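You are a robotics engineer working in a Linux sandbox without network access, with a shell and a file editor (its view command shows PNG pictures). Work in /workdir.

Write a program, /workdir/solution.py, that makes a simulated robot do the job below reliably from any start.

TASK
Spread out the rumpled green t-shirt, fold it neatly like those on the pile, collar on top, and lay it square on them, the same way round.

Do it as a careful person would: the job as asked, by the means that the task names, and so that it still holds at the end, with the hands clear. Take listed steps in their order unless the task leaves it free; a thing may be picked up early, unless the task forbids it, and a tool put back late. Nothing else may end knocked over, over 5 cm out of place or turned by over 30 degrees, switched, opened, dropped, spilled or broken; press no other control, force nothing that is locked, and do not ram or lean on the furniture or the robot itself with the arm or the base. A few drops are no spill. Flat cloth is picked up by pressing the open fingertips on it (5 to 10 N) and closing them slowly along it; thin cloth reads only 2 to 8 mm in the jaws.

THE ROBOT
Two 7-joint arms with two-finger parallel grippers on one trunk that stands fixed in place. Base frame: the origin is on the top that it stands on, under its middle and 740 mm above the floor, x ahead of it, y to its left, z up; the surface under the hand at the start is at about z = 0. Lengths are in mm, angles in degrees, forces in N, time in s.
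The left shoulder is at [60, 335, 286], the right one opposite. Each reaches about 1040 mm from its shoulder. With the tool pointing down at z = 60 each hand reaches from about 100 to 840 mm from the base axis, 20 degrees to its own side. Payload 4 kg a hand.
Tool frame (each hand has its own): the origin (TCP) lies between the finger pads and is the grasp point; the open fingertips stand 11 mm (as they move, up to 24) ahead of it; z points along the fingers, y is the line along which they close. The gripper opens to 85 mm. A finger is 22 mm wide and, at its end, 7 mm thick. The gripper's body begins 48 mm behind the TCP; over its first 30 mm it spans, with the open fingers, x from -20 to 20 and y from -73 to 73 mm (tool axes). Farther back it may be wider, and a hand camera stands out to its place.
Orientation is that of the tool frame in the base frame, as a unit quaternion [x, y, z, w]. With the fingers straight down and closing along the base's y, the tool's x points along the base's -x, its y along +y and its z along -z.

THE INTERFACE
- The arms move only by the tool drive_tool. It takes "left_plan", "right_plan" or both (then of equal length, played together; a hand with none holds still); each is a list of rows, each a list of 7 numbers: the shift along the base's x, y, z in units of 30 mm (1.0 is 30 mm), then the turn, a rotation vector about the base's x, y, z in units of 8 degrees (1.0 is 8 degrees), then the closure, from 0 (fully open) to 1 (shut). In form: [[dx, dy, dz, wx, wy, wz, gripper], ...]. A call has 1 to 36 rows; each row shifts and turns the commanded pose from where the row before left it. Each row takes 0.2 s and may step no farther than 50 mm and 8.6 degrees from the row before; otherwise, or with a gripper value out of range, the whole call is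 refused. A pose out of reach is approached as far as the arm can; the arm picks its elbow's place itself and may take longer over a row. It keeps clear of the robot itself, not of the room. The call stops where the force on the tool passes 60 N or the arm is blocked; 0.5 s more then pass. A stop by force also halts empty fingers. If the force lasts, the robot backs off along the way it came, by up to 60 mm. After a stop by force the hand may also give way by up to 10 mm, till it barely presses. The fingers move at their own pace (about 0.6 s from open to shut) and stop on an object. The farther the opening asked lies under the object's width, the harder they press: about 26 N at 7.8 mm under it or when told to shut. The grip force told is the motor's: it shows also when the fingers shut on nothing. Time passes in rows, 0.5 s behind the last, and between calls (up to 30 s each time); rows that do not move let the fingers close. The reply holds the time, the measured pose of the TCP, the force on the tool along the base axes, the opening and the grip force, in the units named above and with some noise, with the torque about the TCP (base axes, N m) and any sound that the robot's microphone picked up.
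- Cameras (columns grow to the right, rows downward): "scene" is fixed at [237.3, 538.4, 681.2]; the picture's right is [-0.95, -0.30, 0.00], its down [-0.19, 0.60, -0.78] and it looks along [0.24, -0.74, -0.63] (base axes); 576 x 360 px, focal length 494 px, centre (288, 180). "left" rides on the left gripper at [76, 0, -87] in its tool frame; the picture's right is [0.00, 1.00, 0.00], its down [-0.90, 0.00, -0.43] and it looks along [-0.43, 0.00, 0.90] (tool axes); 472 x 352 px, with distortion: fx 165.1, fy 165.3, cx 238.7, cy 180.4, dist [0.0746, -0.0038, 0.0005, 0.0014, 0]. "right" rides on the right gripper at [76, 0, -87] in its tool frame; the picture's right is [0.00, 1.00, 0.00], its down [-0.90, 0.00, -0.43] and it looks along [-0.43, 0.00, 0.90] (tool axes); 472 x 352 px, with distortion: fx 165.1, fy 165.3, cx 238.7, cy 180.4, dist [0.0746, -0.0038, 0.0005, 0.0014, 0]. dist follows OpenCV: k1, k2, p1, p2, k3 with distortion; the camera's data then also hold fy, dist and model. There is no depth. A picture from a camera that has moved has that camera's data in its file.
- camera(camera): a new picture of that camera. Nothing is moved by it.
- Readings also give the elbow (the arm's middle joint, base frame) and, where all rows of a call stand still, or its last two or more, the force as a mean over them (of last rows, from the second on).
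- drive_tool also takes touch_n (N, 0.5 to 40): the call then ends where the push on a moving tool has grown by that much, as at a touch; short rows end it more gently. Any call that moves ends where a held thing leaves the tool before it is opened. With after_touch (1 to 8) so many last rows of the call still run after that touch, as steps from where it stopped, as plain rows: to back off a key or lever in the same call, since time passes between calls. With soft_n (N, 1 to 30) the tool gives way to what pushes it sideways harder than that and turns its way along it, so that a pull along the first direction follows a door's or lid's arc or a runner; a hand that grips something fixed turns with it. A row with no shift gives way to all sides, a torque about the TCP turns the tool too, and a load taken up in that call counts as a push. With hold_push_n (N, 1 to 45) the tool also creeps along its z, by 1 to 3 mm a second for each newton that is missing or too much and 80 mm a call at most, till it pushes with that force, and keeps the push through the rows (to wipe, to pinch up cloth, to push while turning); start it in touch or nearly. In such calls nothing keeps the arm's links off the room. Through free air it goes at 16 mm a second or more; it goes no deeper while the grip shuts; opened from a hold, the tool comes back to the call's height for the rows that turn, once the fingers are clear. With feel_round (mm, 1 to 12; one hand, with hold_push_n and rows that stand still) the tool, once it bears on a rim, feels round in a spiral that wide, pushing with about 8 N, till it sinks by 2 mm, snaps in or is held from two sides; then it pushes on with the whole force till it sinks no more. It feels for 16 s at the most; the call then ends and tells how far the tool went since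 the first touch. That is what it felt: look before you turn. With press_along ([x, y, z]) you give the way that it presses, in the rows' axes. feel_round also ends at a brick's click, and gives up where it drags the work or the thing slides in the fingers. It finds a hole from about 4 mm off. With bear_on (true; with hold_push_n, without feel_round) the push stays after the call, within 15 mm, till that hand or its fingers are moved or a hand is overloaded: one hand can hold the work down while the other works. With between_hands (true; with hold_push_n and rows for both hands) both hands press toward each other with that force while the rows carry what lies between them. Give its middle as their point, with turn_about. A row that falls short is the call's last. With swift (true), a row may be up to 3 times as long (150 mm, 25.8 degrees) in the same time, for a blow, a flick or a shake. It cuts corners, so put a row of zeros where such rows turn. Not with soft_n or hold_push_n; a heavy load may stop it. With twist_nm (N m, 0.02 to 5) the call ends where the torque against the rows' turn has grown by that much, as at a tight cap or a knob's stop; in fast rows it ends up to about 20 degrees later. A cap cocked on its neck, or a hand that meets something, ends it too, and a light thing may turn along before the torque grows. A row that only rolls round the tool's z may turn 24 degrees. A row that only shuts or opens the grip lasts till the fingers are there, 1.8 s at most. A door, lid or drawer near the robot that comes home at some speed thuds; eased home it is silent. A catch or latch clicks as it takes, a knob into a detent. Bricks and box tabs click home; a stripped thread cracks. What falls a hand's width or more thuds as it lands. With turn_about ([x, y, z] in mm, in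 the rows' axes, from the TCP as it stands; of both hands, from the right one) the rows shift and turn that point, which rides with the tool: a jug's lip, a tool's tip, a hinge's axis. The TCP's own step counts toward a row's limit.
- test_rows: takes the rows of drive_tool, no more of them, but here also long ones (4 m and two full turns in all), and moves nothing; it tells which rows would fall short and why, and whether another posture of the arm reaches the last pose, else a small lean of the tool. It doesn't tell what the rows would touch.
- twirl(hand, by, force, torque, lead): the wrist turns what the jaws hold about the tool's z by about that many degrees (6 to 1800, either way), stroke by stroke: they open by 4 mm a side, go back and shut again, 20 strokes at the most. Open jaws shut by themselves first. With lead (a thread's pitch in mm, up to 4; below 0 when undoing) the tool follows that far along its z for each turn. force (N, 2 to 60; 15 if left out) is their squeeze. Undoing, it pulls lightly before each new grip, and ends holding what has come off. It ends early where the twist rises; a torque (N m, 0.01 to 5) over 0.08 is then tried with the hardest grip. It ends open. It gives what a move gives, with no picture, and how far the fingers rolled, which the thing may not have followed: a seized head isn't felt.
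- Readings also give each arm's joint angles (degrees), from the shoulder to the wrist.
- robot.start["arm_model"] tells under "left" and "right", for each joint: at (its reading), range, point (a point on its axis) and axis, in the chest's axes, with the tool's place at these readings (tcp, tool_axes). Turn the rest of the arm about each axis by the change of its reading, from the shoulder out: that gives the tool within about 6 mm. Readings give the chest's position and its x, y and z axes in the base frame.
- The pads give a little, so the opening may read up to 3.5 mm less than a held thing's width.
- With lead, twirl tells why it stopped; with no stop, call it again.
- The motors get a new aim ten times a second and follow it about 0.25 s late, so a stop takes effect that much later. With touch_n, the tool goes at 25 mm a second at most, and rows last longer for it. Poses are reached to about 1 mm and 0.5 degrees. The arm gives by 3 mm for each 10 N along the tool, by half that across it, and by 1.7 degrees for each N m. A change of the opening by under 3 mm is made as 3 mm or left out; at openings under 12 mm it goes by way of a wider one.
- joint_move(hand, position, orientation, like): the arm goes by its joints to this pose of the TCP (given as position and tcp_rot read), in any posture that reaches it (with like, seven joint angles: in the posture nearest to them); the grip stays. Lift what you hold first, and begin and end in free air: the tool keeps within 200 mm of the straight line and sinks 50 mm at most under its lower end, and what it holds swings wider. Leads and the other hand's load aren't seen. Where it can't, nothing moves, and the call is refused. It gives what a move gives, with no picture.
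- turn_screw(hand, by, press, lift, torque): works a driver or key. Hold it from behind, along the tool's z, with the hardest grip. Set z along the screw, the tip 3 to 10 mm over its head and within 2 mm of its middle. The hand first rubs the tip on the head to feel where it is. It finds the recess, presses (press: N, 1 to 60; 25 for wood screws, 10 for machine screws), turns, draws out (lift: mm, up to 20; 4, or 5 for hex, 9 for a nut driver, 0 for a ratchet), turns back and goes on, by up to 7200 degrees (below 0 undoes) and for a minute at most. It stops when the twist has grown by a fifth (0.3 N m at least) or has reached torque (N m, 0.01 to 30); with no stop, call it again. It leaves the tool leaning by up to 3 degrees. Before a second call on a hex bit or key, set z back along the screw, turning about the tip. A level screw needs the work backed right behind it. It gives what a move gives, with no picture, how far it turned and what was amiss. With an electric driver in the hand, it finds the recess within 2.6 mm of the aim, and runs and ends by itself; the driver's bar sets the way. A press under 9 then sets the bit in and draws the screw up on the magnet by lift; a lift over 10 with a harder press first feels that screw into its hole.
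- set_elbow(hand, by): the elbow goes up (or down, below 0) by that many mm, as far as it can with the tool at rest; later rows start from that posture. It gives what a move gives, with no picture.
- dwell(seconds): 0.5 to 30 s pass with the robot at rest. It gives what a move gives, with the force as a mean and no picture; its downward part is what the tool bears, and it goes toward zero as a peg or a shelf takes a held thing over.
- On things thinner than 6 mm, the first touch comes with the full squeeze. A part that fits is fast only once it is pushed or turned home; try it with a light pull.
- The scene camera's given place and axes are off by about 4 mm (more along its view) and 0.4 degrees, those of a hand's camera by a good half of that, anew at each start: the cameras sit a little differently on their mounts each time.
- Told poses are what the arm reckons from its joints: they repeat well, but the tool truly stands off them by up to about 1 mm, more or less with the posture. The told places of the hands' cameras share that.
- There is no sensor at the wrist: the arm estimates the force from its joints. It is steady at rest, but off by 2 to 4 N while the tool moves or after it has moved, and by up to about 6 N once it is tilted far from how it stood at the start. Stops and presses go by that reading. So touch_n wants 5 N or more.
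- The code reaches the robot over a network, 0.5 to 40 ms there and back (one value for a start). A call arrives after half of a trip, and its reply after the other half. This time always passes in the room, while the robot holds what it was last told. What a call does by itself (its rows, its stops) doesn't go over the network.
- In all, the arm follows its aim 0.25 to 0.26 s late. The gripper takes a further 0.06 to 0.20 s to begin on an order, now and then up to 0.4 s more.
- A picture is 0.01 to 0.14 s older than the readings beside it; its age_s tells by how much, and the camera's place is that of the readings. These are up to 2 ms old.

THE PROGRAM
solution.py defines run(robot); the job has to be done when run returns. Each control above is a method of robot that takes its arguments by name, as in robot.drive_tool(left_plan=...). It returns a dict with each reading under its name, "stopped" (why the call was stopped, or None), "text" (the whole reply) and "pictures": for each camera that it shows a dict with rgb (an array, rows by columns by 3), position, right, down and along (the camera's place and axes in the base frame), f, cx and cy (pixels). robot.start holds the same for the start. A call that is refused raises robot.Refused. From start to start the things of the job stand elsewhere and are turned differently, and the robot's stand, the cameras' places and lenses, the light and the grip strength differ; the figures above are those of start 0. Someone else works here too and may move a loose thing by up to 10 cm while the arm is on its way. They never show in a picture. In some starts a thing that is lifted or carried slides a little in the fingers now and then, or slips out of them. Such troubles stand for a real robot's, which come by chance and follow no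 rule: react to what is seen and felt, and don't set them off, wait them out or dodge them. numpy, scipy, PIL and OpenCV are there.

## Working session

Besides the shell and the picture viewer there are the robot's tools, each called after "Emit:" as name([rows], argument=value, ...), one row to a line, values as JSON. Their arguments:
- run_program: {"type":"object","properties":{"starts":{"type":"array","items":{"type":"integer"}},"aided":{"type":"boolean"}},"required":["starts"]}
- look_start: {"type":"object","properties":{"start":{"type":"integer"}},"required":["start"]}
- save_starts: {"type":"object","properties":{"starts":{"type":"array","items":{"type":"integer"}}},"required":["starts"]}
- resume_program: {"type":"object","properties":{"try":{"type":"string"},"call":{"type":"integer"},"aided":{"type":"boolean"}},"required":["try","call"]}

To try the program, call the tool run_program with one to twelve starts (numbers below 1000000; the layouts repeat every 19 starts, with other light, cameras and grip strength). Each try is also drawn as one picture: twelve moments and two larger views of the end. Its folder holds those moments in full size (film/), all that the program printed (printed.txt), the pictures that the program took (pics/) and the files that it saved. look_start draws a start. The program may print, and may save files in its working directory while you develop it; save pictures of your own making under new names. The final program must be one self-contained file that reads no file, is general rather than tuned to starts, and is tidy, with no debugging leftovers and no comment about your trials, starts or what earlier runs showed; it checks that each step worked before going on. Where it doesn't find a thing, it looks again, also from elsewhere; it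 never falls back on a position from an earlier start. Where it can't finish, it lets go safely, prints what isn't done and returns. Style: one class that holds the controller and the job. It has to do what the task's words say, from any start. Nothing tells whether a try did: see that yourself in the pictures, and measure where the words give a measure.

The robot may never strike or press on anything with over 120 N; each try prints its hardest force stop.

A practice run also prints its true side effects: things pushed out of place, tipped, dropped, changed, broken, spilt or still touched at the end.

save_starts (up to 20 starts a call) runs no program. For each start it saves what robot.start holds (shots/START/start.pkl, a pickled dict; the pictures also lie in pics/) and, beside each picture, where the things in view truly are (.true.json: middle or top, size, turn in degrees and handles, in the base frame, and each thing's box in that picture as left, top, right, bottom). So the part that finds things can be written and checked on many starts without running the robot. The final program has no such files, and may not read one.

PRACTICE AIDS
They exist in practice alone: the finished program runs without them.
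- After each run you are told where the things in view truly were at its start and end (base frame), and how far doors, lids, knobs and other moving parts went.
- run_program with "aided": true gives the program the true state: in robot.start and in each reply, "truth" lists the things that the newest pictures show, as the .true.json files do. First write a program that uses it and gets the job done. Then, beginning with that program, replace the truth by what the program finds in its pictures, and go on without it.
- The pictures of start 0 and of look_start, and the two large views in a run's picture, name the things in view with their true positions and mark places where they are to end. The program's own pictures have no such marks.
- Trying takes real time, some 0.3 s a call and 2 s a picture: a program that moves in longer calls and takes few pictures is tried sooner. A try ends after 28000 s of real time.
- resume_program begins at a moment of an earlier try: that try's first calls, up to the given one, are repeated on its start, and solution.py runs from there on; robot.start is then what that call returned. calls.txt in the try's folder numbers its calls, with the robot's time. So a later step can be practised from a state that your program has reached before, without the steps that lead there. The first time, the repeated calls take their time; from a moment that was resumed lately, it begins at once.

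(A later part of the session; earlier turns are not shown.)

```bash
cd /workdir; cat dev/core.py
```

```text
"""Spreads a rumpled t-shirt, folds it like those on the pile and lays it on them.

Points on the table are complex numbers x + iy (mm, base frame). A frame is a pair
(origin, axis); in a shirt's frame the origin lies between the collar points, the real
part runs from the hem toward the collar and the imaginary part across the body.
A hand's pose is [x, y, z, lean x, lean y, yaw, opening].
"""
import itertools
import re

import cv2
import numpy as np
from scipy import ndimage
from scipy.spatial import cKDTree
from scipy.spatial.transform import Rotation

HANDS = ('left', 'right')
SIDE = {'left': 1, 'right': -1}
SHOULDER = {'left': 60 + 335j, 'right': 60 - 335j}
POST = -10 + 0j
SHOULDER_Z, UPPER_ARM, FOREARM, WRIST = 286, 420, 314, 310
DOWN = Rotation.from_quat([0, 1, 0, 0])
CAMERA = (76, 0, -87)
KEEP = np.nan
PILE_Z = 28.0

CELL = 2.0
MAP_X, MAP_Y = np.arange(-20, 860, CELL), np.arange(-860, 680, CELL)
MAP = MAP_X[:, None] + 1j * MAP_Y
FINGERS = np.array([(0, 270), (126, 234), (165, 198), (191, 198), (191, 235), (174, 281),
                    (308, 281), (291, 235), (291, 197), (317, 197), (356, 234), (472, 270),
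                    (472, 352), (0, 352)])

# Half the outline of a flat t-shirt, from the middle of the collar to that of the hem,
# and how telling each stretch of it is.
OUTLINE = np.array([-27, -21 + 40j, 74j, -18 + 85j, -66 + 205j, -170 + 368j, -299 + 284j,
                    -276 + 228j, -700 + 238j, -700])
TELLING = (3, 3, 3, 1.5, 1.2, 1.2, 1.5, 0.4, 0.3)
BODY, PICTURE, LETTERING = 235, -221, -305


class Setback(Exception):
    """A step did not work out."""


def heading(degrees):
    return np.exp(1j * np.radians(degrees))


def bearing(vector):
    return np.degrees(np.angle(vector))


def unit(vector):
    return vector / np.maximum(np.abs(vector), 1e-9)


def pairs(points):
    return np.stack([np.real(points), np.imag(points)], -1)


def tilt(lean):
    return Rotation.from_rotvec(np.stack([-np.imag(lean), np.real(lean), 0 * np.real(lean)], -1),
                                degrees=True)


def attitude(pose):
    return tilt(complex(*pose[3:5])) * Rotation.from_euler('z', pose[5], degrees=True) * DOWN


def angles(turn, near):
    """The lean and the yaw of an orientation, the yaw within half a turn of the one given."""
    up = -turn.apply([0, 0, 1])
    lean = np.degrees(np.arccos(np.clip(up[2], -1, 1))) * unit(complex(*up[:2]))
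    yaw = (tilt(lean).inv() * turn * DOWN.inv()).as_rotvec(degrees=True)[2]
    return lean.real, lean.imag, yaw + 360 * round((near - yaw) / 360)


class ShirtFolder:
    def __init__(self, robot):
        self.robot = robot
        self.reading = robot.start
        self.aim = {}
        for hand in HANDS:
            self.take_over(hand)
        self.wall = 680.0
        self.pile = None
        self.pile_size = None
        self.folded = set()

    # ------------------------------------------------------------------ moving

    def take_over(self, hand):
        """Makes the measured pose the one from which the next move starts."""
        position = self.reading[hand + '_position']
        if hand in self.aim:
            near, width = self.aim[hand][5:]
        else:
            roll = 165 - self.reading[hand + '_joint angles'][6]
            near = bearing(complex(*position[:2]) - SHOULDER[hand]) + SIDE[hand] * roll
            width = self.reading[hand + '_width']
            width = min(width, 85) if width > 12 else 0
        turn = Rotation.from_quat(self.reading[hand + '_tcp_rot'])
        self.aim[hand] = np.r_[position, angles(turn, near), width]

    def strain(self, hand, spot, z, turns, clearance):
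        """How awkward the arm finds each of these orientations of the tool at a point."""
        up = -turns.apply([0, 0, 1])
        camera = turns.apply(CAMERA)
        wrist = spot + WRIST * (up[:, :2] @ [1, 1j])
        arm = np.c_[pairs(wrist - SHOULDER[hand]), z + WRIST * up[:, 2] - SHOULDER_Z]
        reach = np.linalg.norm(arm, axis=1)
        line = arm / reach[:, None]
        rise = [0, 0, 1] - line * line[:, 2:]
        rise /= np.linalg.norm(rise, axis=1)[:, None] + 1e-9
        foot = (UPPER_ARM ** 2 - FOREARM ** 2 + reach ** 2) / (2 * reach)
        height = np.sqrt(np.maximum(UPPER_ARM ** 2 - foot ** 2, 0))
        forearm = line * foot[:, None] + rise * height[:, None] - arm
        cosine = np.sum(forearm * up, 1) / np.linalg.norm(forearm, axis=1)
        strains = (270 - abs(wrist - SHOULDER[hand]),
                   reach - 695,
                   5 * (np.degrees(np.arccos(np.clip(cosine, -1, 1))) - 103),
                   190 - abs(wrist - POST),
                   205 - abs(wrist - np.conj(SHOULDER[hand])),
                   2 * (wrist.real + 85 - self.wall),
                   3 * (spot.real + camera[:, 0] + 50 - self.wall),
                   5 * (68 - clearance - camera[:, 2]),
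                   1150 * (0.17 - up[:, 2]))
        return 2 * np.maximum(strains, 0).sum(0)

    def pose(self, hand, spot, z, yaw, wish=0, level=False, width=KEEP):
        """A pose at a point, with the lean nearest to the wish that the arm takes at ease.

        With level, both fingertips stay at one height.
        """
        steps = np.arange(-80, 81, 2.5)
        leans = steps[abs(steps) <= 50] if level else (steps[:, None] + 1j * steps).ravel()
        leans = leans * heading(yaw)
        turns = tilt(leans) * attitude([0, 0, 0, 0, 0, yaw])
        cost = abs(leans - wish) + self.strain(hand, spot, z, turns, 24 if level else z)
        return np.array([*pairs(spot), z, *pairs(leans[np.argmin(cost)]), yaw, width])

    def hinged(self, hand, spot, z, grip, turn, wish):
        """A pose that leans only about the pleat taken in the grip, so that it stays level."""
        leans = np.arange(-75, 76, 2.5) * 1j * heading(grip[5] + turn)
        turns = tilt(leans) * Rotation.from_euler('z', turn, degrees=True) * attitude(grip)
        cost = abs(leans - wish) + self.strain(hand, spot, z, turns, z)
        return np.r_[pairs(spot), z, angles(turns[int(np.argmin(cost))], grip[5] + turn), KEEP]

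    def drive(self, **arguments):
        self.reading = self.robot.drive_tool(**arguments)
        return self.reading['stopped']

    def tracks(self, way, step, turn):
        """The poses, row by row, through waypoints: dicts of poses by hand, empty to pause."""
        tracks = {hand: [self.aim[hand]] for hand in HANDS if any(hand in w for w in way)}
        for waypoint in way:
            changes = {hand: np.nan_to_num(waypoint.get(hand, KEEP) - track[-1])
                       for hand, track in tracks.items()}
            count = 1
            for change in changes.values():
                count = max(count, np.linalg.norm(change[:3]) / step,
                            (np.linalg.norm(change[3:5]) + abs(change[5])) / turn)
            count = int(np.ceil(count))
            for hand, track in tracks.items():
                start = track[-1]
                track += [start + changes[hand] * (i + 1) / count for i in range(count)]
        return tracks

    @staticmethod
    def plans(tracks):
        return {hand + '_plan': [
            np.r_[(b[:3] - a[:3]) / 30,
                  (attitude(b) * attitude(a).inv()).as_rotvec(degrees=True) / 8,
                  np.clip(1 - b[6] / 85, 0, 1)].tolist() for a, b in zip(track, track[1:])]
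            for hand, track in tracks.items()}

    def feasible(self, way):
        try:
            reply = self.robot.test_rows(**self.plans(self.tracks(way, 2000, 100)))
        except self.robot.Refused:
            return False
        return 'fall short' not in reply['text']

    def move(self, *way, step=45.0):
        tracks = self.tracks(way, step, 8.2)
        rows = [dict(zip(tracks, poses)) for poses in zip(*tracks.values())][1:]
        while rows:
            rows = rows[self.follow(rows[:36]):]

    def glide(self, *way, step=30.0):
        """A move that starts and ends gently, so that hanging cloth does not swing."""
        tracks = self.tracks(way, step / 8, 0.7)
        last = len(next(iter(tracks.values()))) - 1
        count = int(np.ceil(last / 8)) + 4
        speeds = np.minimum(np.minimum(np.arange(count) + 1, count - np.arange(count)), 5)
        marks = np.round(np.cumsum(speeds) / speeds.sum() * last).astype(int)
        self.move(*({hand: track[mark] for hand, track in tracks.items()} for mark in marks))

    def follow(self, rows):
        """Plays one call's worth of rows and returns how many of them are done."""
        tracks = self.tracks(rows, 48, 8.4)
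        held = [hand for hand in tracks if self.aim[hand][6] == rows[-1][hand][6] == 0]
        trouble = self.drive(**self.plans(tracks))
        early = re.search(r'(?:the arm can:|stopped in) row (\d+)', self.reading['text'])
        total = len(next(iter(tracks.values()))) - 1
        row = int(early[1]) if early else total
        if trouble and 'left the tool' in trouble and all(map(self.holds, held)):
            trouble = None
        for hand, track in tracks.items():
            self.aim[hand] = track[row]
            off = np.linalg.norm(track[row][:3] - self.reading[hand + '_position'])
            turn = attitude(track[row]).inv() * Rotation.from_quat(self.reading[hand + '_tcp_rot'])
            if not trouble and (off > 50 or turn.magnitude() > 0.3):
                trouble = f'the {hand} hand fell short of {track[row][:6].round()}'
            if trouble or early:
                self.take_over(hand)
        if trouble:
            raise Setback(trouble)
        return max(row - total + len(rows), 1)

    def spot(self, hand):
        return complex(*self.aim[hand][:2])

    @staticmethod
    def altered(z=KEEP, width=KEEP):
        return np.array([KEEP, KEEP, z, KEEP, KEEP, KEEP, width])

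    def reset_shoulders(self):
        """Brings an arm whose elbow has gone over its shoulder back to the usual posture."""
        for hand in HANDS:
            joints = np.array(self.reading[hand + '_joint angles'])
            if abs(joints[0]) > (60 if joints[1] < 0 else 120):
                joints[[0, 1, 2, 4]] = -10, 20, -35, 10
                try:
                    self.reading = self.robot.joint_move(
                        hand=hand, position=self.aim[hand][:3].tolist(), like=joints.tolist(),
                        orientation=attitude(self.aim[hand]).as_quat().tolist())
                except self.robot.Refused:
                    continue
                self.take_over(hand)

    def rehearse(self, grips, routes, width, start, hinged=False):
        """Finds a route, and a way round for each hand, that the arms can follow to its end.

        A grip is (spot, direction of the pleat, wished lean); a stop of a route gives each
        hand (spot, z, turn since the grip, wished lean). Returns the waypoints: over the grips,
        on them, and those of the route.
        """
        for hand in HANDS:
            if hand not in grips:
                self.move({hand: self.vantage(hand, complex(400, 480 * SIDE[hand]))})
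        self.reset_shoulders()
        choices = []
        for hand, (spot, pleat, _) in grips.items():
            turns = [0] + [stop[hand][2] for stop in routes[0]]
            middle = (np.clip(bearing(spot - SHOULDER[hand]), -45, 45) + SIDE[hand] * 160
                      - (min(turns) + max(turns)) / 2)
            yaws = bearing(pleat) + 180 * np.arange(-3, 4)
            backs = np.cos(np.radians(yaws + turns[-1])) < -0.3
            cramped = routes[0][-1][hand][0].real > self.wall - 150
            choices.append(yaws[np.argsort(abs(yaws - middle) + 170 * backs * cramped)[:2]])
        for *choice, route in itertools.product(*choices, routes):
            yaws = dict(zip(grips, choice))
            down = {hand: self.pose(hand, spot, start, yaws[hand], wish, True,
                                    width[hand] if isinstance(width, dict) else width)
                    for hand, (spot, _, wish) in grips.items()}
            way = [{hand: pose + [0, 0, 85, 0, 0, 0, 0] for hand, pose in down.items()}, down]
            way += [{hand: self.hinged(hand, spot, z, down[hand], turn, wish) if hinged else
                     self.pose(hand, spot, z, yaws[hand] + turn, wish)
                     for hand, (spot, z, turn, wish) in stop.items()} for stop in route]
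            if self.feasible(way):
                return way
        raise Setback('the arms cannot follow the route')

    def pinch(self, above, down, push=9.0):
        """Pinches up cloth, and tries again with a hand that got none."""
        self.move(above, {hand: pose + [0, 0, 12, 0, 0, 0, 0] for hand, pose in down.items()}, down)
        for _ in range(3):
            self.squeeze(down, push)
            down = {hand: pose + [0, 0, 0, 0, 0, 0, 6] for hand, pose in down.items()
                    if not self.holds(hand, 1.4)}
            if not down:
                return
            self.move({hand: self.altered(z=pose[2] + 8) for hand, pose in down.items()},
                      {hand: pose + [0, 0, 8, 0, 0, 0, 0] for hand, pose in down.items()}, down)
        raise Setback('the fingers get no cloth')

    def press(self, hands, push):
        """Lets the open fingertips sink onto the cloth till they bear on it."""
        for _ in range(6):
            before = {hand: self.reading[hand + '_position'][2] for hand in hands}
            stopped = self.drive(hold_push_n=push, press_along=[0, 0, -1], **{
                hand + '_plan': [[0] * 6 + [1 - self.aim[hand][6] / 85]] * 6 for hand in hands})
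            if stopped or all(self.reading[hand + '_contact_force'][2] > push - 1.5
                              or before[hand] - self.reading[hand + '_position'][2] < 1
                              for hand in hands):
                break

    def squeeze(self, hands, push):
        self.press(hands, push)
        plans = {}
        for hand in hands:
            closures = np.linspace(1 - self.aim[hand][6] / 85, 1, 7).tolist() + [1]
            plans[hand + '_plan'] = [[0] * 6 + [value] for value in closures]
        stopped = self.drive(**plans, hold_push_n=push, press_along=[0, 0, -1])
        for hand in hands:
            self.aim[hand][6] = 0
            self.take_over(hand)
            self.aim[hand][2] -= 0 if stopped else 2
        if stopped:
            self.move({hand: self.altered(width=0) for hand in hands}, {})

    def holds(self, hand, least=0.9):
        return self.aim[hand][6] == 0 and least < self.reading[hand + '_width'] < 25

    def release(self, hands=HANDS, width=36.0):
        self.move({hand: self.altered(width=width) for hand in hands}, {},
                  {hand: self.altered(z=self.aim[hand][2] + 100) for hand in hands})

    # ------------------------------------------------------------------ seeing

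    @staticmethod
    def pixels(picture, spots, z):
        ray = np.dstack([spots.real, spots.imag, np.full(spots.shape, z)]) - picture['position']
        depth = np.maximum(ray @ picture['along'], 1e-3)
< truncated lines 327-537 >
... """Where a place on the flat shirt, and a direction there, lie on the folded flap."""
        point, along = self.crease(border, frame, np.sign(own.imag))
        flat = (frame[0] + frame[1] * own - point) / along
        across = -np.sign(flat.imag) * max(abs(flat.imag) - self.roll, 35)
        return point + along * complex(flat.real, across), along ** 2 * np.conj(frame[1] * direction)

    roll = 18

    twist = {'left': (0, -36, -36, -36, -25), 'right': (0,) * 5}

    def lane(self):
        """The frame in which the shirt's body is clear of the wall and the pile."""
        edge = self.pile[0].imag + self.pile_size.imag / 2
        return complex(self.wall - 12, max(edge + OUTLINE[-2].imag + 50, 0)), 1 + 0j

    def check_hold(self, hands=HANDS):
        for hand in hands:
            if not self.holds(hand):
                raise Setback(f'the {hand} hand has lost the cloth')

    def stretch(self, most):
        """Draws the hands apart till the cloth is taut; returns their distance across."""
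        apart = unit(self.spot('left') - self.spot('right'))
        rows = int(np.ceil(most / 5))
        if rows > 0:
            step = apart * most / rows / 30
            self.drive(touch_n=6, **{
                hand + '_plan': [[*pairs(SIDE[hand] * step).tolist(), 0, 0, 0, 0, 1]] * rows
                for hand in HANDS})
            for hand in HANDS:
                self.take_over(hand)
        return abs(self.spot('left') - self.spot('right'))

    taut = 1.04
    rw = 44
    lw = 40
    skew = 0

    def hang_and_lay(self, grips):
        """Lifts the shirt by its shoulders and lays it down from the robot toward the wall."""
        origin, axis = self.lane()
        (left, _, own_left), (right, _, own_right) = grips.values()
        between, own = own_left - own_right, (own_left + own_right) / 2
        span = complex(between.real, abs(between.imag) * self.taut)
        loose = unit(span) * min(abs(left - right), abs(span) - 30)
        goal = origin + axis * complex(own.real, np.sign(between.imag) * own.imag)
        high = min(own.real - OUTLINE[-1].real + 75, 700)
        turns = {hand: bearing(1j * axis * SIDE[hand] / grips[hand][1]) for hand in HANDS}

        def abreast(x, z, span=span, upright=1.0, twist=1, out=6):
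            middle = goal + axis * (x - goal.real) / axis.real
            stop = {}
            for hand, side in SIDE.items():
                spot = middle + side * axis * (span - span.real * upright) / 2
                floor = PILE_Z + 50 if self.off_pile(spot) < 55 else 0
                stop[hand] = (spot, max(z + side * span.real * upright / 2, floor),
                              turns[hand] - side * self.twist[hand][twist], 1j * side * out)
            return stop

        def route(near, out):
            run = goal.real - near
            stops = [{hand: (spot, 90, 0, 18 * outward + 12j * SIDE[hand])
                      for hand, (spot, outward, _) in grips.items()},
                     abreast(470, 290, loose, twist=0, out=30), abreast(430, high, out=out),
                     abreast(near, high, out=out), abreast(near, 30 + run, out=out)]
            return stops + [
                abreast(near + run * part, 38 + run * rest, span, *rest_of)
                for part, rest, *rest_of in ((0.33, 0.65, 1, 2, 0.8 * out), (0.68, 0.3, 0.7, 3, 25),
                                             (1, 0, 0, 4, 10))]

        apart = 18 if abs(left - right) < 230 else 0
        way = self.rehearse({hand: (spot, outward * heading(self.skew * (hand == 'left')), apart * outward)
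                             for hand, (spot, outward, _) in grips.items()},
                            [route(80, 65), route(80, 75), route(80, 45), route(115, 70),
                             route(150, 60)], {'left': self.lw, 'right': self.rw}, 33)
        self.pinch(*way[:2], 8)
        self.move(*way[2:4])
        self.check_hold()
        if self.stretch((span.imag - loose.imag) / 2) < 0.9 * span.imag:
            raise Setback('a hand has caught more than the shoulder')
        self.move(*way[4:6], {}, {}, {}, step=40)
        self.check_hold()
        self.move(*way[6:], step=40)
        self.check_hold()
        self.release()

    def relay(self, mask):
        border = self.border(mask)
        _, frame = self.fit_shirt(border, np.arange(0, 360, 5))
        found = [self.shoulder_grip(mask, border, frame, side) for side in (1, -1)]
        self.hang_and_lay(dict(zip(HANDS, sorted(found, key=lambda grip: -grip[0].imag))))

    @staticmethod
    def imprint(pale):
        """The frame of a shirt that lies face up, from the picture and the lettering on it."""
        labels, count = ndimage.label(ndimage.binary_closing(pale, iterations=2))
        areas = np.bincount(labels.ravel())[1:] * CELL ** 2
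        if not count or areas.max() < 2500:
            return None
        picture = MAP[ndimage.binary_fill_holes(labels == areas.argmax() + 1)].mean()
        letters = MAP[pale & (labels != areas.argmax() + 1) & (abs(MAP - picture) < 140)]
        if len(letters) < 40:
            return None
        up = unit(picture - letters.mean())
        axis = up * unit(np.sqrt(-np.mean(((letters - letters.mean()) / up) ** 2)))
        return picture + axis * (((letters.mean() - picture) / axis).real - LETTERING), axis

    @staticmethod
    def extent(mask, frame, side, lengths):
        """How far the cloth reaches out to one side at these places along the frame."""
        own = (MAP[mask] - frame[0]) / frame[1]
        return np.array([(side * own.imag[abs(own.real - length) < 5]).max(initial=0)
                         for length in lengths])

    def straightened(self, mask, frame):
        """The frame turned about the print to run down the middle of the body."""
        left, right = (np.median(self.extent(mask, frame, side, (-480, -520, -560)))
                       for side in (1, -1))
        middle = (left - right) / 2
        if max(left, right) > 190:
            middle -= np.sign(middle) * max(2 * BODY - left - right, 0) / 2
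        picture = frame[0] + frame[1] * PICTURE
        axis = frame[1] * unit(complex(520 + PICTURE, -middle))
        return picture - axis * PICTURE, axis

    def state(self, mask, frame, side):
        """How one side of the shirt lies."""
        body = self.extent(mask, frame, side, np.arange(-560, -340, 20))
        lengths = np.arange(-300, -100, 10)
        sleeve = self.extent(mask, frame, side, lengths)
        if side in self.folded:
            whole = np.r_[body, sleeve]
            return 'folded' if whole.min() > 90 and whole.max() < 200 else 'untidy'
        if body.min() < 170 or body.max() > 285 or sleeve.min() < 130:
            return 'untidy'
        tips = frame[0] + frame[1] * (lengths + 1j * side * sleeve)
        return 'open' if sleeve.max() > 310 or self.off_pile(tips).min() < 25 else 'sleeve in'

    def swing_out(self, mask, frame, side, width=32):
        """Takes a sleeve that lies along the body by its outer edge and turns it outward."""
        origin, axis = frame
        hand = 'left' if side > 0 else 'right'

        def at(own):
            return origin + axis * complex(own.real, side * own.imag)

        own = (MAP[mask] - origin) / axis
        band = own[(own.real < -190) & (own.real > -262)]
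        outer = band[side * band.imag > (side * band.imag).max() - 8]
        grip = complex(np.clip(outer.real.mean(), -250, -205),
                       (side * outer.imag).max() + 5 - width / 2)
        pivot = -82 + 160j
        radius = abs(grip - pivot)
        goal = pivot + (radius + 3) * unit(-172 + 335j - pivot)
        turn = side * bearing((goal - pivot) / (grip - pivot))
        stops = ((grip + 4 + 10j, 65, 0),
                 (pivot + (radius - 8) * unit(grip + goal - 2 * pivot), 70, 0.5), (goal, 40, 1))
        way = self.rehearse({hand: (at(grip), at(grip) - at(pivot), 0)},
                            [[{hand: (at(spot), z, turn * part, 0)} for spot, z, part in stops]],
                            width, 36)
        self.pinch(*way[:2], 8)
        self.move(*way[2:], step=25)
        self.release([hand])

    # ----------------------------------------------------------------- folding

    widths = (131, 125)
    rise = 228
    inward = 203
    extra = 18

    def fold_under(self, mask, frame, side):
        """Lifts one side by its crease, so that it hangs, and lays it back under the body."""
        origin, axis = frame
        far, near = ('left', 'right') if side > 0 else ('right', 'left')
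        cells = (MAP[mask] - origin) / axis
        top = cells.real[abs(side * cells.imag - self.widths[0] - 16) < 4].max()
        hem = cells.real[abs(side * cells.imag - self.widths[1]) < 20].min()
        own = {far: complex(min(top - 16, -62, self.wall - 60 - origin.real), side * self.widths[0]),
               near: complex(max(hem + 35, 125 - origin.real), side * self.widths[1])}
        pull = {far: 0.033 * (own[far] - own[near]), near: 0.033 * (own[near] - own[far])}
        wishes = {far: -10 * axis, near: 10 * axis}

        def at(inward, z, out, taut, lean):
            return {hand: (origin + axis * (own[hand] + taut * pull[hand] - 1j * side * inward),
                           z, 0, wishes[hand] + 1j * (side * out + SIDE[hand] * lean))
                    for hand in HANDS}

        stops = ((10, 60, 0, 0.2), (self.inward, 26 + self.rise, 0, 1), (35, 76, 15, 1),
                 (-self.extra, 38, 25, 1))
        way = self.rehearse({hand: (origin + axis * own[hand], axis, wishes[hand]) for hand in HANDS},
                            [[at(*stop, lean) for stop in stops] for lean in (0, 15, 30)], 40, 33)
        self.pinch(*way[:2])
        self.folded.add(side)
        self.move(*way[2:4], {}, {}, *way[4:], step=30)
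        self.check_hold()
        self.release()

    across = 85
    sw = 55
    slant = 42

    def stack(self):
        """Lifts the strip by its middle and lays it on the pile, the lower half under."""
        pictures = self.look_from({'left': complex(425, self.lane()[0].imag + 80),
                                   'right': complex(425, self.pile[0].imag)})
        self.find_pile(pictures)
        mask, pale = self.see_shirt(pictures, 10.0)
        frame = self.imprint(pale)
        if not frame:
            raise Setback('the print does not show')
        centre, toward = self.pile
        size = self.pile_size.real + 12
        lengths = np.arange(-480, -100, 10)
        middles = (self.extent(mask, frame, 1, lengths) - self.extent(mask, frame, -1, lengths)) / 2
        slope, offset = np.polyfit(lengths, middles, 1)
        fold = frame[0] + frame[1] * complex(-size, offset - slope * size)
        axis = frame[1] * unit(complex(1, slope))
        turn, high = bearing(toward / axis), PILE_Z + size + 60
        far = centre + toward * (size / 2 + 14)
        stops = ((fold + axis * 70, 120, 0), (fold + axis * 210, 310, 0),
                 (complex(far.real, fold.imag), high, 0), (far, high, 0),
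                 (far - toward * 10, high - 30, 0), (centre + toward * 6, PILE_Z + 32 + size / 2, 0.7),
                 (centre - toward * (size / 2 - 16), PILE_Z + 48, 1))
        leans = {'left': 1j * self.slant, 'right': -8j}
        for across in (self.across, 100, 115):
            grips = {hand: (fold + 1j * axis * side * across, 1j * axis, leans[hand])
                     for hand, side in SIDE.items()}
            routes = [[{hand: (spot + 1j * toward * side * (across + 4), z, turn,
                               leans[hand] + back * part * (side > 0))
                        for hand, side in SIDE.items()} for spot, z, part in stops]
                      for back in (0, 15, 30, 42)]
            try:
                way = self.rehearse(grips, routes, self.sw, 36)
                break
            except Setback:
                if across == 115:
                    raise
        self.pinch(*way[:2])
        self.move(*way[2:6], {}, {}, {}, {}, step=35)
        self.check_hold()
        self.move(*way[6:], step=30)
        self.check_hold()
        self.release(width=30)

    def inspect(self):
        """Whether the shirt lies on the pile within its edges, the print the right way up."""
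        pictures = self.look_from({'left': complex(425, self.lane()[0].imag + 80),
                                   'right': complex(425, self.pile[0].imag)})
        green, _, pale, _ = self.chart(pictures, PILE_Z + 20)
        patches = self.blobs(green)
        if len(patches) != 1:
            return False
        frame = self.imprint(patches[0] & pale)
        if not frame:
            return False
        collar = (frame[0] - self.pile[0]) / self.pile[1] - self.pile_size.real / 2
        return (self.off_pile(MAP[patches[0]]).max() < 28 and abs(collar) < 35
                and abs(bearing(frame[1] / self.pile[1])) < 10)

    # --------------------------------------------------------------------- job

    def let_go(self):
        """Puts down what the hands hold and lifts them clear."""
        holding = [hand for hand in HANDS if self.aim[hand][6] == 0]
        try:
            if holding:
                self.move({hand: self.altered(z=min(self.aim[hand][2], 110)) for hand in holding})
        except Setback:
            pass
        self.release()

    def job(self):
        pictures = self.look_round()
        swings = 0
        for _ in range(12):
            try:
                mask, pale = self.see_shirt(pictures or self.survey(self.lane()[0].imag + 10))
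                pictures = None
                frame = self.imprint(pale)
                frame = frame and self.straightened(mask, frame)
                states = {side: self.state(mask, frame, side) if frame else 'untidy'
                          for side in (1, -1)}
                self.note(states, frame)
                tucked = [side for side in states if states[side] == 'sleeve in']
                unfolded = [side for side in states if states[side] != 'folded']
                if 'untidy' in states.values():
                    swings, self.folded = 0, set()
                    self.relay(mask)
                elif tucked and swings < 3:
                    swings += 1
                    self.swing_out(mask, frame, tucked[0])
                elif unfolded:
                    self.fold_under(mask, frame, unfolded[0])
                else:
                    self.stack()
                    return self.inspect()
            except Setback as setback:
                self.complain(setback)
                self.let_go()
        return False

    def note(self, states, frame):
        pass

    def complain(self, setback):
        print(setback)


def run(robot):
    folder = ShirtFolder(robot)
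    try:
        done = folder.job()
    except Setback as setback:
        print(setback)
        done = False
    print('The shirt lies folded on the pile.' if done else
          'Not done: the shirt does not lie neatly on the pile.')
```

```bash
cd /workdir; sed -n 322,545p dev/core.py
```

```text
    @staticmethod
    def pixels(picture, spots, z):
        ray = np.dstack([spots.real, spots.imag, np.full(spots.shape, z)]) - picture['position']
        depth = np.maximum(ray @ picture['along'], 1e-3)
        x, y = ray @ picture['right'] / depth, ray @ picture['down'] / depth
        k1, k2, p1, p2, k3 = picture['dist']
        r2 = np.minimum(x * x + y * y, 4)
        radial = 1 + r2 * (k1 + r2 * (k2 + r2 * k3))
        u = picture['f'] * (x * radial + 2 * p1 * x * y + p2 * (r2 + 2 * x * x)) + picture['cx']
        v = picture['fy'] * (y * radial + p1 * (r2 + 2 * y * y) + 2 * p2 * x * y) + picture['cy']
        return (np.where(r2 < 4, u, -9).astype(np.float32),
                np.where(r2 < 4, v, -9).astype(np.float32))

    def chart(self, pictures, z=4.0):
        """Maps of green cloth, bare wood and pale things, each cell from its nearest camera."""
        nearest = np.full(MAP.shape, np.inf)
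        green, wood, pale = (np.zeros(MAP.shape, bool) for _ in range(3))
        for picture in pictures:
            u, v = self.pixels(picture, MAP, z)
            free = np.ones(picture['rgb'].shape[:2], np.uint8)
            cv2.fillPoly(free, [FINGERS], 0)
            seen = cv2.remap(free, u, v, cv2.INTER_NEAREST) > 0
            rgb = cv2.remap(picture['rgb'].astype(np.float32), u, v, cv2.INTER_LINEAR)
            r, g, b = cv2.split(cv2.GaussianBlur(rgb, (0, 0), 0.8) + 1)
            greenness, warmth = (g - r) / (g + r), (r - b) / (r + b)
            table = seen & (MAP.real > 100) & (MAP.real < 650)
            bare = table & (warmth > np.percentile(warmth[table], 85))
            bright = np.median(g[bare])
            greenness -= np.median(greenness[bare])
            warmth -= np.median(warmth[bare])
            distance = np.where(seen, abs(MAP - complex(*picture['position'][:2])), np.inf)
            better = distance < nearest
            nearest[better] = distance[better]
            green[better] = ((greenness > 0.125) & (g > 0.15 * bright))[better]
            wood[better] = ((greenness < 0.125) & (warmth > -0.12))[better]
            pale[better] = ((greenness < 0.125) & (warmth < -0.12) & (r > 0.7 * bright))[better]
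        return green, wood, pale, np.isfinite(nearest)

    @staticmethod
    def blobs(green):
        """The large patches of cloth, with the print filled in, the largest first."""
        labels, _ = ndimage.label(ndimage.binary_opening(green, iterations=2))
        areas = np.bincount(labels.ravel())[1:] * CELL ** 2
        return [ndimage.binary_fill_holes(labels == i + 1)
                for i in np.argsort(-areas) if areas[i] > 15000]

    @staticmethod
    def border(mask):
        """Points round a patch, anticlockwise and about 5 mm apart, with outward normals."""
        contours, _ = cv2.findContours(mask.astype(np.uint8), cv2.RETR_EXTERNAL,
                                       cv2.CHAIN_APPROX_NONE)
        cells = max(contours, key=len)[:, 0]
        points = ndimage.gaussian_filter1d(pairs(MAP[cells[:, 1], cells[:, 0]]), 1.5, 0,
                                           mode='wrap') @ [1, 1j]
        if np.sum((np.conj(points) * np.roll(points, -1)).imag) < 0:
            points = points[::-1]
        normals = -1j * unit(np.roll(points, -3) - np.roll(points, 3))
        return (points + normals * CELL / 2)[::2], normals[::2]

    @staticmethod
    def pattern():
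        """Points along the outline of a flat t-shirt, their normals and their weights."""
        half = [(a + (b - a) * t, -1j * unit(b - a), weight)
                for a, b, weight in zip(OUTLINE, OUTLINE[1:], TELLING)
                for t in np.arange(3, abs(b - a), 6) / abs(b - a)]
        points, normals, weights = (np.array(column) for column in zip(*half))
        return (np.r_[points, points.conj()], np.r_[normals, normals.conj()],
                np.r_[weights, weights])

    def match(self, border, frame, slack):
        """For each point of the pattern its nearest border point, and whether they agree."""
        points, normals, _ = self.pattern()
        distance, index = cKDTree(pairs(border[0])).query(pairs(frame[0] + frame[1] * points))
        facing = (border[1][index] * np.conj(frame[1] * normals)).real
        return index, (distance < slack) & (facing > 0.85)

    def fit_shirt(self, border, turns):
        """The frame in which a flat t-shirt agrees best with the border, and that agreement."""
        points, normals, weights = self.pattern()
        guesses = []
        for axis in heading(turns):
            seen, own = np.nonzero((border[1][:, None] * np.conj(axis * normals)).real > 0.95)
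            origins = border[0][seen] - axis * points[own]
            votes, xs, ys = np.histogram2d(origins.real, origins.imag, 200, [(-1000, 1400)] * 2,
                                           weights=weights[own])
            votes = ndimage.gaussian_filter(votes, 0.7)
            i, j = np.unravel_index(votes.argmax(), votes.shape)
            guesses.append((votes[i, j], complex(xs[i] + 6, ys[j] + 6), axis))
        fits = []
        for _, origin, axis in sorted(guesses, key=lambda guess: -guess[0])[:12]:
            for slack in (25, 18, 14, 10, 10):
                index, agree = self.match(border, (origin, axis), slack)
                arm, normal = axis * points[agree], axis * normals[agree]
                gap = ((border[0][index[agree]] - origin - arm) * normal.conj()).real
                slopes = np.c_[pairs(normal), (1j * arm * normal.conj()).real / 200]
                weighted = slopes.T * weights[agree]
                dx, dy, turn = np.linalg.solve(weighted @ slopes + np.eye(3), weighted @ gap)
                origin, axis = origin + complex(dx, dy), axis * np.exp(1j * turn / 200)
            agree = self.match(border, (origin, axis), 8)[1]
            fits.append((weights[agree].sum() / weights.sum(), (origin, axis)))
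        return max(fits, key=lambda fit: fit[0])

    def photograph(self, hands=HANDS):
        return [self.robot.camera(camera=hand)['pictures'][hand] for hand in hands]

    @staticmethod
    def vantage(hand, spot):
        return np.array([*pairs(spot), 430, 6, 0, 90 * SIDE[hand], 85])

    def look_from(self, spots):
        self.move({hand: self.vantage(hand, spot) for hand, spot in spots.items()})
        return self.photograph(spots)

    def survey(self, y=55.0):
        return self.look_from({hand: complex(425, y + 190 * SIDE[hand]) for hand in HANDS})

    def look_round(self):
        """Finds the wall behind the table and the pile on it."""
        pictures = self.look_from({hand: complex(425, 480 * SIDE[hand]) for hand in HANDS})
        pictures += self.survey()
        green, wood, _, _ = self.chart(pictures, 0.0)
        top = ndimage.binary_closing(green | wood, iterations=3)[:, abs(MAP_Y) < 300]
        self.wall = np.median(MAP_X[np.argmin(top | (MAP_X < 450)[:, None], axis=0)])
        self.find_pile(pictures)
        return pictures[2:]

    def find_pile(self, pictures):
        """Of the patches that show a print, the pile is the one most like a squat rectangle."""
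        green, _, pale, _ = self.chart(pictures, PILE_Z)
        boxes = [self.box(mask) for mask in self.blobs(green)
                 if (mask & pale).sum() * CELL ** 2 > 2000]
        boxes = [box for box in boxes if box[2] > 0.85 and box[1].real < 1.6 * box[1].imag]
        if not boxes:
            raise Setback('the pile is not in view')
        self.pile, self.pile_size, _ = max(boxes, key=lambda box: box[2])

    def box(self, mask):
        """The frame (middle, toward the collar), size and fill of a folded shirt."""
        points, normals = self.border(mask)
        _, (first, second), angle = cv2.minAreaRect(pairs(points).astype(np.float32))
        axis = heading(angle if first > second else angle + 90)
        for _ in range(3):
            own, facing = (points - points.mean()) / axis, normals / axis
            straight = [facing.imag > 0.9, facing.imag < -0.9]
            axis *= np.exp(1j * np.mean([np.polyfit(own[s].real, own[s].imag, 1)[0]
                                         for s in straight]))
        own = points / axis
        cells = (MAP[mask] / axis).real
        if (cells > own.real.max() - 25).sum() > (cells < own.real.min() + 25).sum():
            axis, own = -axis, -own
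        high = complex(own.real.max(), np.percentile(own.imag, 97))
        low = complex(np.percentile(own.real, 3), np.percentile(own.imag, 3))
        size = high - low
        fill = mask.sum() * CELL ** 2 / (np.ptp(own.real) * np.ptp(own.imag))
        return (axis * (high + low) / 2, axis), size, fill

    def off_pile(self, spots):
        """How far points lie outside the pile."""
        own = (spots - self.pile[0]) / self.pile[1]
        return np.maximum(abs(own.real) - self.pile_size.real / 2,
                          abs(own.imag) - self.pile_size.imag / 2)

    def see_shirt(self, pictures, z=4.0):
        """The masks of the loose shirt and of the print that shows on it."""
        green, _, pale, _ = self.chart(pictures, z)
        blobs = self.blobs(green & (self.off_pile(MAP) > 18))
        if not blobs:
            raise Setback('the shirt is not in view')
        return blobs[0], blobs[0] & pale

    @staticmethod
    def depth(mask, spots):
        """How far inside the mask points lie; below zero outside it."""
        signed = ndimage.distance_transform_edt(mask) - ndimage.distance_transform_edt(~mask)
        cells = pairs(np.atleast_1d(spots) - MAP[0, 0]).T / CELL
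        return CELL * ndimage.map_coordinates(signed, cells, order=1, mode='nearest')

    # --------------------------------------------------------------- spreading

    tries = (300, 270, 240, 205, 175, 145, 125)

    def shoulder_grip(self, mask, border, frame, side):
        """A place to hold one shoulder: (spot, outward direction, place on the flat shirt)."""
        def mirrored(point):
            return complex(point.real, side * point.imag)

        origin, axis = frame
        for across in self.tries:
            a, b = OUTLINE[4:6] if across > OUTLINE[4].imag else OUTLINE[3:5]
            along = unit(b - a)
            edge = a + along * (across - a.imag) / along.imag
            stretch = [origin + axis * mirrored(edge + along * d) for d in (-20, 0, 20)]
            own = mirrored(edge + 1j * along * (self.rw / 2 + 16))
            if np.all(abs(self.depth(mask, stretch)) < 12):
                shift = self.depth(mask, stretch[1])[0] * -1j * along
                return origin + axis * (own + mirrored(shift)), axis * mirrored(along), own
        own = mirrored(self.flap_own)
        spot, outward = self.folded_over(border, frame, own, mirrored(unit(OUTLINE[4] - OUTLINE[3])))
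        return spot, outward, own

    flap_own = -62 + 165j

    def crease(self, border, frame, side):
        """The line, (point, direction), along which one shoulder is folded over the chest."""
        own = (border[0] - frame[0]) / frame[1]
        on = (side * (border[1] / frame[1]).imag > 0.6) & (own.real < -45) & (own.real > -230)
        on &= side * own.imag > 0
        if on.sum() < 10:
            raise Setback('the fold at the shoulder does not show')
        dx, dy, x, y = cv2.fitLine(pairs(border[0][on]).astype(np.float32), cv2.DIST_HUBER, 0,
                                   0.01, 0.01).ravel()
        return complex(x, y), complex(dx, dy)

    def folded_over(self, border, frame, own, direction):
        """Where a place on the flat shirt, and a direction there, lie on the folded flap."""
        point, along = self.crease(border, frame, np.sign(own.imag))
        flat = (frame[0] + frame[1] * own - point) / along
        across = -np.sign(flat.imag) * max(abs(flat.imag) - self.roll, 35)
        return point + along * complex(flat.real, across), along ** 2 * np.conj(frame[1] * direction)

    roll = 18

    twist = {'left': (0, -36, -36, -36, -25), 'right': (0,) * 5}
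```

```bash
cd /workdir; cat dev/exp_p.py; cat dev/dbg.py; cat dev/fin.py; cat dev/pv.py; cat dev/both.py
```

```text
import sys; sys.path.insert(0,'/workdir/dev')
from dbg import *
class X(Dev):
    beta=0; slack=-4; spush=9; shots=False
    def tuck(self,mask,frame,side,crease,reach,down=62,near_x=125,extra=15,low=False,taper=0):
        origin, axis = frame
        far, near = ('left', 'right') if side > 0 else ('right', 'left')
        cells = (MAP[mask] - origin) / axis
        top = cells.real[abs(side * cells.imag - crease - 16) < 4].max()
        hem = cells.real[abs(side * cells.imag - crease) < 20].min()
        own = {far: complex(min(top - 16, -down, self.wall - 60 - origin.real), side * crease),
               near: complex(max(hem + 35, near_x - origin.real), side * (crease+taper))}
        pull = {far: 0.033 * (own[far] - own[near]), near: 0.033 * (own[near] - own[far])}
        wishes = {far: -10 * axis, near: 10 * axis}
        def at(inward, z, out, taut, lean):
            return {hand: (origin + axis * (own[hand] + taut * pull[hand] - 1j * side * inward),
                           z, 0, wishes[hand] + 1j * (side * out + SIDE[hand] * lean)) for hand in HANDS}
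        if low: stops=((5,55,0,.3),(reach-12,26+reach+8,0,1),(reach-12,26+reach-22,5,1),(22,58,18,1),(-extra,40,25,1))
        else: stops=((10, 60, 0, 0.2), (reach-34, 17 + reach, 0, 1), (35, 76, 15, 1),(-extra, 38, 25, 1))
        way = self.rehearse({hand: (origin + axis * own[hand], axis, wishes[hand]) for hand in HANDS},
                            [[at(*stop, lean) for stop in stops] for lean in (0, 15, 30)], 40, 33+3*low)
        self.pinch(*way[:2],9+low)
        self.move(*way[2:4], {}, {}, *way[4:], step=20 if low else 30)
        self.check_hold()
        self.release()
    two=None
    def fold_under(self,mask,frame,side):
        c=self.widths[0]
        if self.two:
            m1,down,reach=self.two
            for nx in (150,190,230):
                try: self.tuck(mask,frame,side,m1,368-m1,near_x=nx); break
                except Setback as e:
                    if 'route' not in str(e) or nx==230: raise
            mask,pale=self.see_shirt(self.survey(self.lane()[0].imag+10))
            f=self.imprint(pale); 
            if f: frame=(f[0]+f[1]*PICTURE-frame[1]*PICTURE,frame[1])
            print(' e',self.extent(mask,frame,side,(-130,-250,-370,-560)).astype(int),end='')
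            self.tuck(mask,frame,side,c,reach or m1+5-c,down,low=True)
        else: self.tuck(mask,frame,side,c,368-c,taper=self.widths[1]-c)
        self.folded.add(side)
    def stack(self):
        pictures = self.look_from({'left': complex(425, self.lane()[0].imag + 80),'right': complex(425, self.pile[0].imag)})
        self.find_pile(pictures)
        mask, pale = self.see_shirt(pictures, 10.0)
        frame = self.imprint(pale)
        if not frame: raise Setback('the print does not show')
        centre, toward = self.pile
        size = self.pile_size.real + 12
        lengths = np.arange(-480, -100, 10)
        l,r=self.extent(mask, frame, 1, lengths),self.extent(mask, frame, -1, lengths)
        print(' W',(l+r)[[-1,-12,11]].astype(int),end='')
        slope, offset = np.polyfit(lengths, (l-r)/2, 1)
        fold = frame[0] + frame[1] * complex(-size, offset - slope * size)
        axis = frame[1] * unit(complex(1, slope))
        turn, high = bearing(toward / axis), PILE_Z + size + 60
        far = centre + toward * (size / 2 + 14)
        stops = ((fold + axis * 70, 120, 0,.6), (fold + axis * 210, 310, 0,1),
                 (complex(far.real, fold.imag), high, 0,1), (far, high, 0,1),
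                 (far - toward * 10, high - 30, 0,1), (centre + toward * 6, PILE_Z + 32 + size / 2, 0.7,.7),
                 (centre - toward * (size / 2 - 16), PILE_Z + 48, 1,0))
        leans = {'left': 1j * self.slant, 'right': -8j}
        for across in (self.across, self.across+8, 100, 115):
            grips = {hand: (fold + 1j * axis * side * across, 1j * axis, leans[hand]) for hand, side in SIDE.items()}
            routes = [[{hand: (spot + 1j * toward * side * (across + 4-(4+self.slack)*tw), z, turn-side*self.beta*tw,
                               leans[hand] + back * part * (side > 0))
                        for hand, side in SIDE.items()} for spot, z, part,tw in stops]
                      for back in (0, 15, 30, 42)]
            try:
                way = self.rehearse(grips, routes, self.sw, 36); break
            except Setback:
                if across == 115: raise
        print(' a',across,end='')
        self.pinch(*way[:2],self.spush)
        self.move(*way[2:5],{},{},step=35)
        if self.shots: self.robot.camera(camera='scene')
        self.move(way[5], {}, {}, {}, step=35)
        self.check_hold()
        if self.shots: self.photograph()
        self.move(*way[6:], step=30)
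        self.check_hold()
        self.release(width=30)
def run(robot):
    v=claim('p'); s=X(robot); print('v',v,end=' ')
    s.slant=40
    x,s.lw,s.skew=[(-71,40,0),(-62,40,0),(-67,30,0),(-66,36,90),(-68,36,45),(-68,36,-45)][v//2]
    s.flap_own=complex(x,165)
    if v%2:
        m1,down,reach,s.across=[(198,125,120,110),(195,135,105,116),(202,125,140,106)][v//2%3]
        s.two=(m1,down,reach); s.widths=(135,135); s.spush=10
    else:
        f,n,s.across=[(108,138,100),(100,145,102),(115,130,96)][v//2%3]; s.widths=(f,n)
    def job():
        r=s.job(); s.tr(f' end{int(r)}',True)
    guard(s,job)
import sys; sys.path.insert(0,'/workdir/dev')
from core import *
from mo import claim
import time
class Quit(Exception): pass
class Dev(ShirtFolder):
    def tr(s,tag,full=False):
        T=[t for t in (s.lasttruth or []) if t['name']=='green t-shirt']
        if T:
            t=T[0]; print(f"{tag} t{s.reading['t']:.0f} o{t.get('lies_open')} z{t.get('top_z'):.0f}|", np.array(t['corners'])[:,:2].astype(int).tolist() if full else '',end='')
    lasttruth=None; loud=False
    def photograph(s,hands=HANDS):
        out=[]; hands0=list(hands)[0]
        for h in hands:
            r=s.robot.camera(camera=h); s.lasttruth=r.get('truth') if h==hands0 or any(t['name']=='green t-shirt' for t in r.get('truth') or []) else s.lasttruth; out.append(r['pictures'][h])
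        return out
    def squeeze(s,grips,push):
        super().squeeze(grips,push); print(' p',*[s.reading[h+'_width'] for h in grips],end='')
    def follow(s,tracks):
        try:
            n=super().follow(tracks)
            for l in s.reading['text'].split('\n'):
                if 'short by' in l: print(' ['+l[0]+re.sub(r'.*row \d+: |at its end.*short by|degrees|the arm would meet the| mm and','',l)[:34],end='')
            if s.reading['stopped']: print(' [left]',end='')
            return n
        except Setback:
            print([l.replace('out of reach, approached as far as the arm can','')[:130] for l in s.reading['text'].split('\n') if 'short' in l]); raise
    def stretch(s,most):
        a=abs(s.spot('left')-s.spot('right')); r=super().stretch(most); print(f" st{a:.0f}>{abs(s.spot('left')-s.spot('right')):.0f}",[s.reading[h+'_contact_force'][:2] for h in HANDS] if s.loud else '',end=''); return r
    stop_on_trouble=True
    def note(s,states,frame,mask=None):
        s.tr(' '+''.join(v[0] for v in states.values()))
        if frame: print(f'f{frame[0]:.0f} {bearing(frame[1]):.0f}',end='')
        if mask is not None:
            T=[t for t in (s.lasttruth or []) if t['name']=='green t-shirt']; L=(-100,-200,-330)
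            print(' W',(s.extent(mask,frame,1,L)+s.extent(mask,frame,-1,L)).astype(int),'L',int(((MAP[mask]-frame[0])/frame[1]).real.min()),'hem',[int(((complex(*c[:2])-frame[0])/frame[1]).real) for c in T[0]['own_corners'][:2]] if T else '',end='')
        s.nn=getattr(s,'nn',0)+1
        if s.stop_on_trouble and s.nn>1 and 'untidy' in states.values(): raise Quit('untidy')
    def complain(s,e):
        print(' SB:',str(e)[:90],s.reading['t'],[s.reading[h+'_width'] for h in HANDS],end='')
        if s.stop_on_trouble: s.photograph(); raise Quit('')
    def feasible(s,way):
        r=super().feasible(way)
        return r
    def see(s,tag,y=55.,z=4.):
        m=s.see_shirt(s.survey(y),z); s.tr(' '+tag); return m
    def reset_shoulders(s):
        t=s.reading['t']; super().reset_shoulders()
        if s.reading['t']>t+.5: print(f" RS{s.reading['t']-t:.0f}",end='')
def guard(s,f):
    import traceback,warnings; warnings.simplefilter('ignore')
    try: f()
    except Setback as e: print('SETBACK',str(e)[:90],s.reading['t'],[s.reading[h+'_width'] for h in HANDS]); s.photograph()
    except Quit as e: print(' QUIT',e)
    except Exception as e: print('ERR',repr(e)[:100],traceback.extract_tb(e.__traceback__)[-1].name)


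class Dry(Dev):
    def move(s,*way,step=45): pass
    def squeeze(s,hands,push): pass
    def holds(s,h,least=0): return True
    def reset_shoulders(s): pass
    def stretch(s,most): return 999
    def feasible(s,way):
        T=s.tracks(way,2000,100)
        try: t=s.robot.test_rows(**s.plans(T))['text']
        except Exception as e: t='REF '+str(e)
        if 'every row' in t and 'short' not in t: print('ok',[int(w[5]) for w in way[1].values()],end='; '); return True
        r=re.search(r'(\w+) hand would fall short.*?\(row (\d+): ([^;]*)',t)
        print('BAD',(r[1][0]+str(int(r[2])-len(T[r[1]])+1)+r[3].replace('the arm would meet the','').replace('at its end (1 is at the shoulder)','')[:14]+str(T[r[1]][int(r[2])][:6].astype(int).tolist()).replace(' ','')) if r else t[:100],end=' ')
        return False

def resumed(robot,d):
    from pv import runpics,setup
    o=setup(runpics('/workdir/runs/'+d)); s=Dev(robot); s.wall,s.pile,s.pile_size=o.wall,o.pile,o.pile_size; return s
def frame(s,tag):
    m,p=s.see(tag,s.lane()[0].imag+10); c,a=s.imprint(p); f=(c+221*a,a); print(f'f{f[0]:.0f} {bearing(a):.0f}',end=''); return m,f
def anchor(s,hand,spot,yaw,push=8,width=50):
    d=s.pose(hand,spot,40,yaw,0,True,width); s.move({hand:d+[0,0,80,0,0,0,0]},{hand:d})
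    s.drive(**{hand+'_plan':[[0]*6+[1-width/85]]*3},hold_push_n=push,press_along=[0,0,-1],bear_on=True); s.take_over(hand)
def wipe(s,hand,a,b,yaw,push=5,width=50,wish=0):
    d=s.pose(hand,a,45,yaw,wish,True,width); s.move({hand:d+[0,0,80,0,0,0,0]},{hand:d}); n=int(abs(b-a)/12)+1; g=1-width/85
    r=s.drive(**{hand+'_plan':[[0]*6+[g]]*3+[[*pairs((b-a)/n/30).tolist(),0,0,0,0,g]]*n},hold_push_n=push,press_along=[0,0,-1]); print(' w',r,s.reading[hand+'_position'],s.reading[hand+'_contact_force'],end=''); s.take_over(hand)
    s.move({hand:s.altered(z=130)})
from pv import *
import sys
def endpic(d):
    L=runpics(d); return [q for l in L[-2:] for q in l[1]][-1]
def endview(d,r=1.22,z=48):
    p=endpic(d); st=int(d.split('start')[1]); T=[t for t in json.load(open(f'/workdir/shots/{st%19}/pics/000_scene.true.json'))['things'] if t['name'].startswith('folded') and t['centre'][2]>20]
    x,y=T[0]['centre'][:2] if T else (395,-491); B=(x-220,x+220,y-195,y+195); im=boost(mosaic([p],B,z=z,res=r))
    cv2.polylines(im,[np.array([px(complex(x,y)+heading(1)*q,B,r) for q in (186+143j,186-143j,-186-143j,-186+143j)])],True,(255,0,0),1); return im
if __name__=='__main__':
    ds=[d for a in sys.argv[1:] for d in sorted(glob.glob(f'/workdir/runs/{a}*'),key=lambda d:(int(open(d+'/printed.txt').read().split()[1]) if open(d+'/printed.txt').read().startswith('v ') else 0))]
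    sheet([label(endview(d),d.split('/')[-1].replace('_start',' s')+' '+open(d+'/printed.txt').read()[:4]) for d in ds],min(len(ds),6 if len(ds)>10 else 5))
import sys; sys.path.insert(0,'/workdir/dev')
from core import *
import glob, pickle, json, time, os
from v import sheet, label, ortho, mosaic, grid
class Fake:
    start=pickle.load(open('/workdir/shots/0/start.pkl','rb'))
def pic(f):
    j=json.load(open(f[:-4]+'.json')); p={k:(np.array(v) if isinstance(v,list) else v) for k,v in j.items()}
    p['rgb']=cv2.imread(f)[...,::-1].copy(); return p
def px(z,B,res): return (int(round((B[3]-z.imag)/res)),int(round((B[1]-z.real)/res)))
def dots(im,pts,B,res,col,r=1):
    for z in np.atleast_1d(pts): cv2.circle(im,px(z,B,res),r,col,-1)
def runpics(d):
    """list of (n, [pics]) grouped into consecutive calls"""
    fs=sorted(f for f in glob.glob(d+'/pics/*.png') if 'scene' not in f and not os.path.basename(f).startswith('000')); out=[]
    for f in fs:
        n=int(os.path.basename(f)[:3])
        if out and n==out[-1][0]+1 and len(out[-1][1])==1 and 'right' in f: out[-1][1].append(pic(f))
        else: out.append((n,[pic(f)]))
    return out
def boost(im): return np.clip((im.astype(float)-20)*1.45,0,255).astype(np.uint8)
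def show(run,sel,starts=None,B=(-20,780,-400,500),res=2.8,cols=6,z=5,draw=None):
    ims=[]
    for d in sorted(glob.glob(f'/workdir/runs/{run}_start*'),key=lambda d:int(d.split('start')[1])):
        st=int(d.split('start')[1])
        if starts and st not in starts: continue
        L=runpics(d)
        for i in sel:
            if -len(L)<=i<len(L):
                im=grid(boost(mosaic(L[i][1],B,z=z,res=res)),*B,res,200)
                if draw: draw(im,d,L,i,B,res)
                ims.append(label(im,f's{st} #{i}'))
    sheet(ims,cols)
def setup(L):
    s=ShirtFolder(Fake); s.look_from=lambda *a,**k: list(L[0][1]); s.survey=lambda *a: list(L[1][1]); s.look_round(); return s
def tru(st):
    return [t for t in json.load(open(f'/workdir/shots/{st%19}/pics/000_scene.true.json'))['things'] if 'neck' in t][0]
from fin import *
def order(run): return sorted(glob.glob(f'/workdir/runs/{run}_start*'),key=lambda d:int(open(d+'/printed.txt').read().split()[1]))
def look(d,i,B=(-20,780,-330,420),res=2.4):
    L=runpics(d); 
    if i>=len(L): return np.zeros((10,10,3),np.uint8)
    return label(boost(mosaic(L[i][1],B,z=6,res=res)),d.split('start')[1]+' '+open(d+'/printed.txt').read()[:4])
if __name__=='__main__':
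    sheet([look(d,int(sys.argv[2])) for d in order(sys.argv[1])],6)
```

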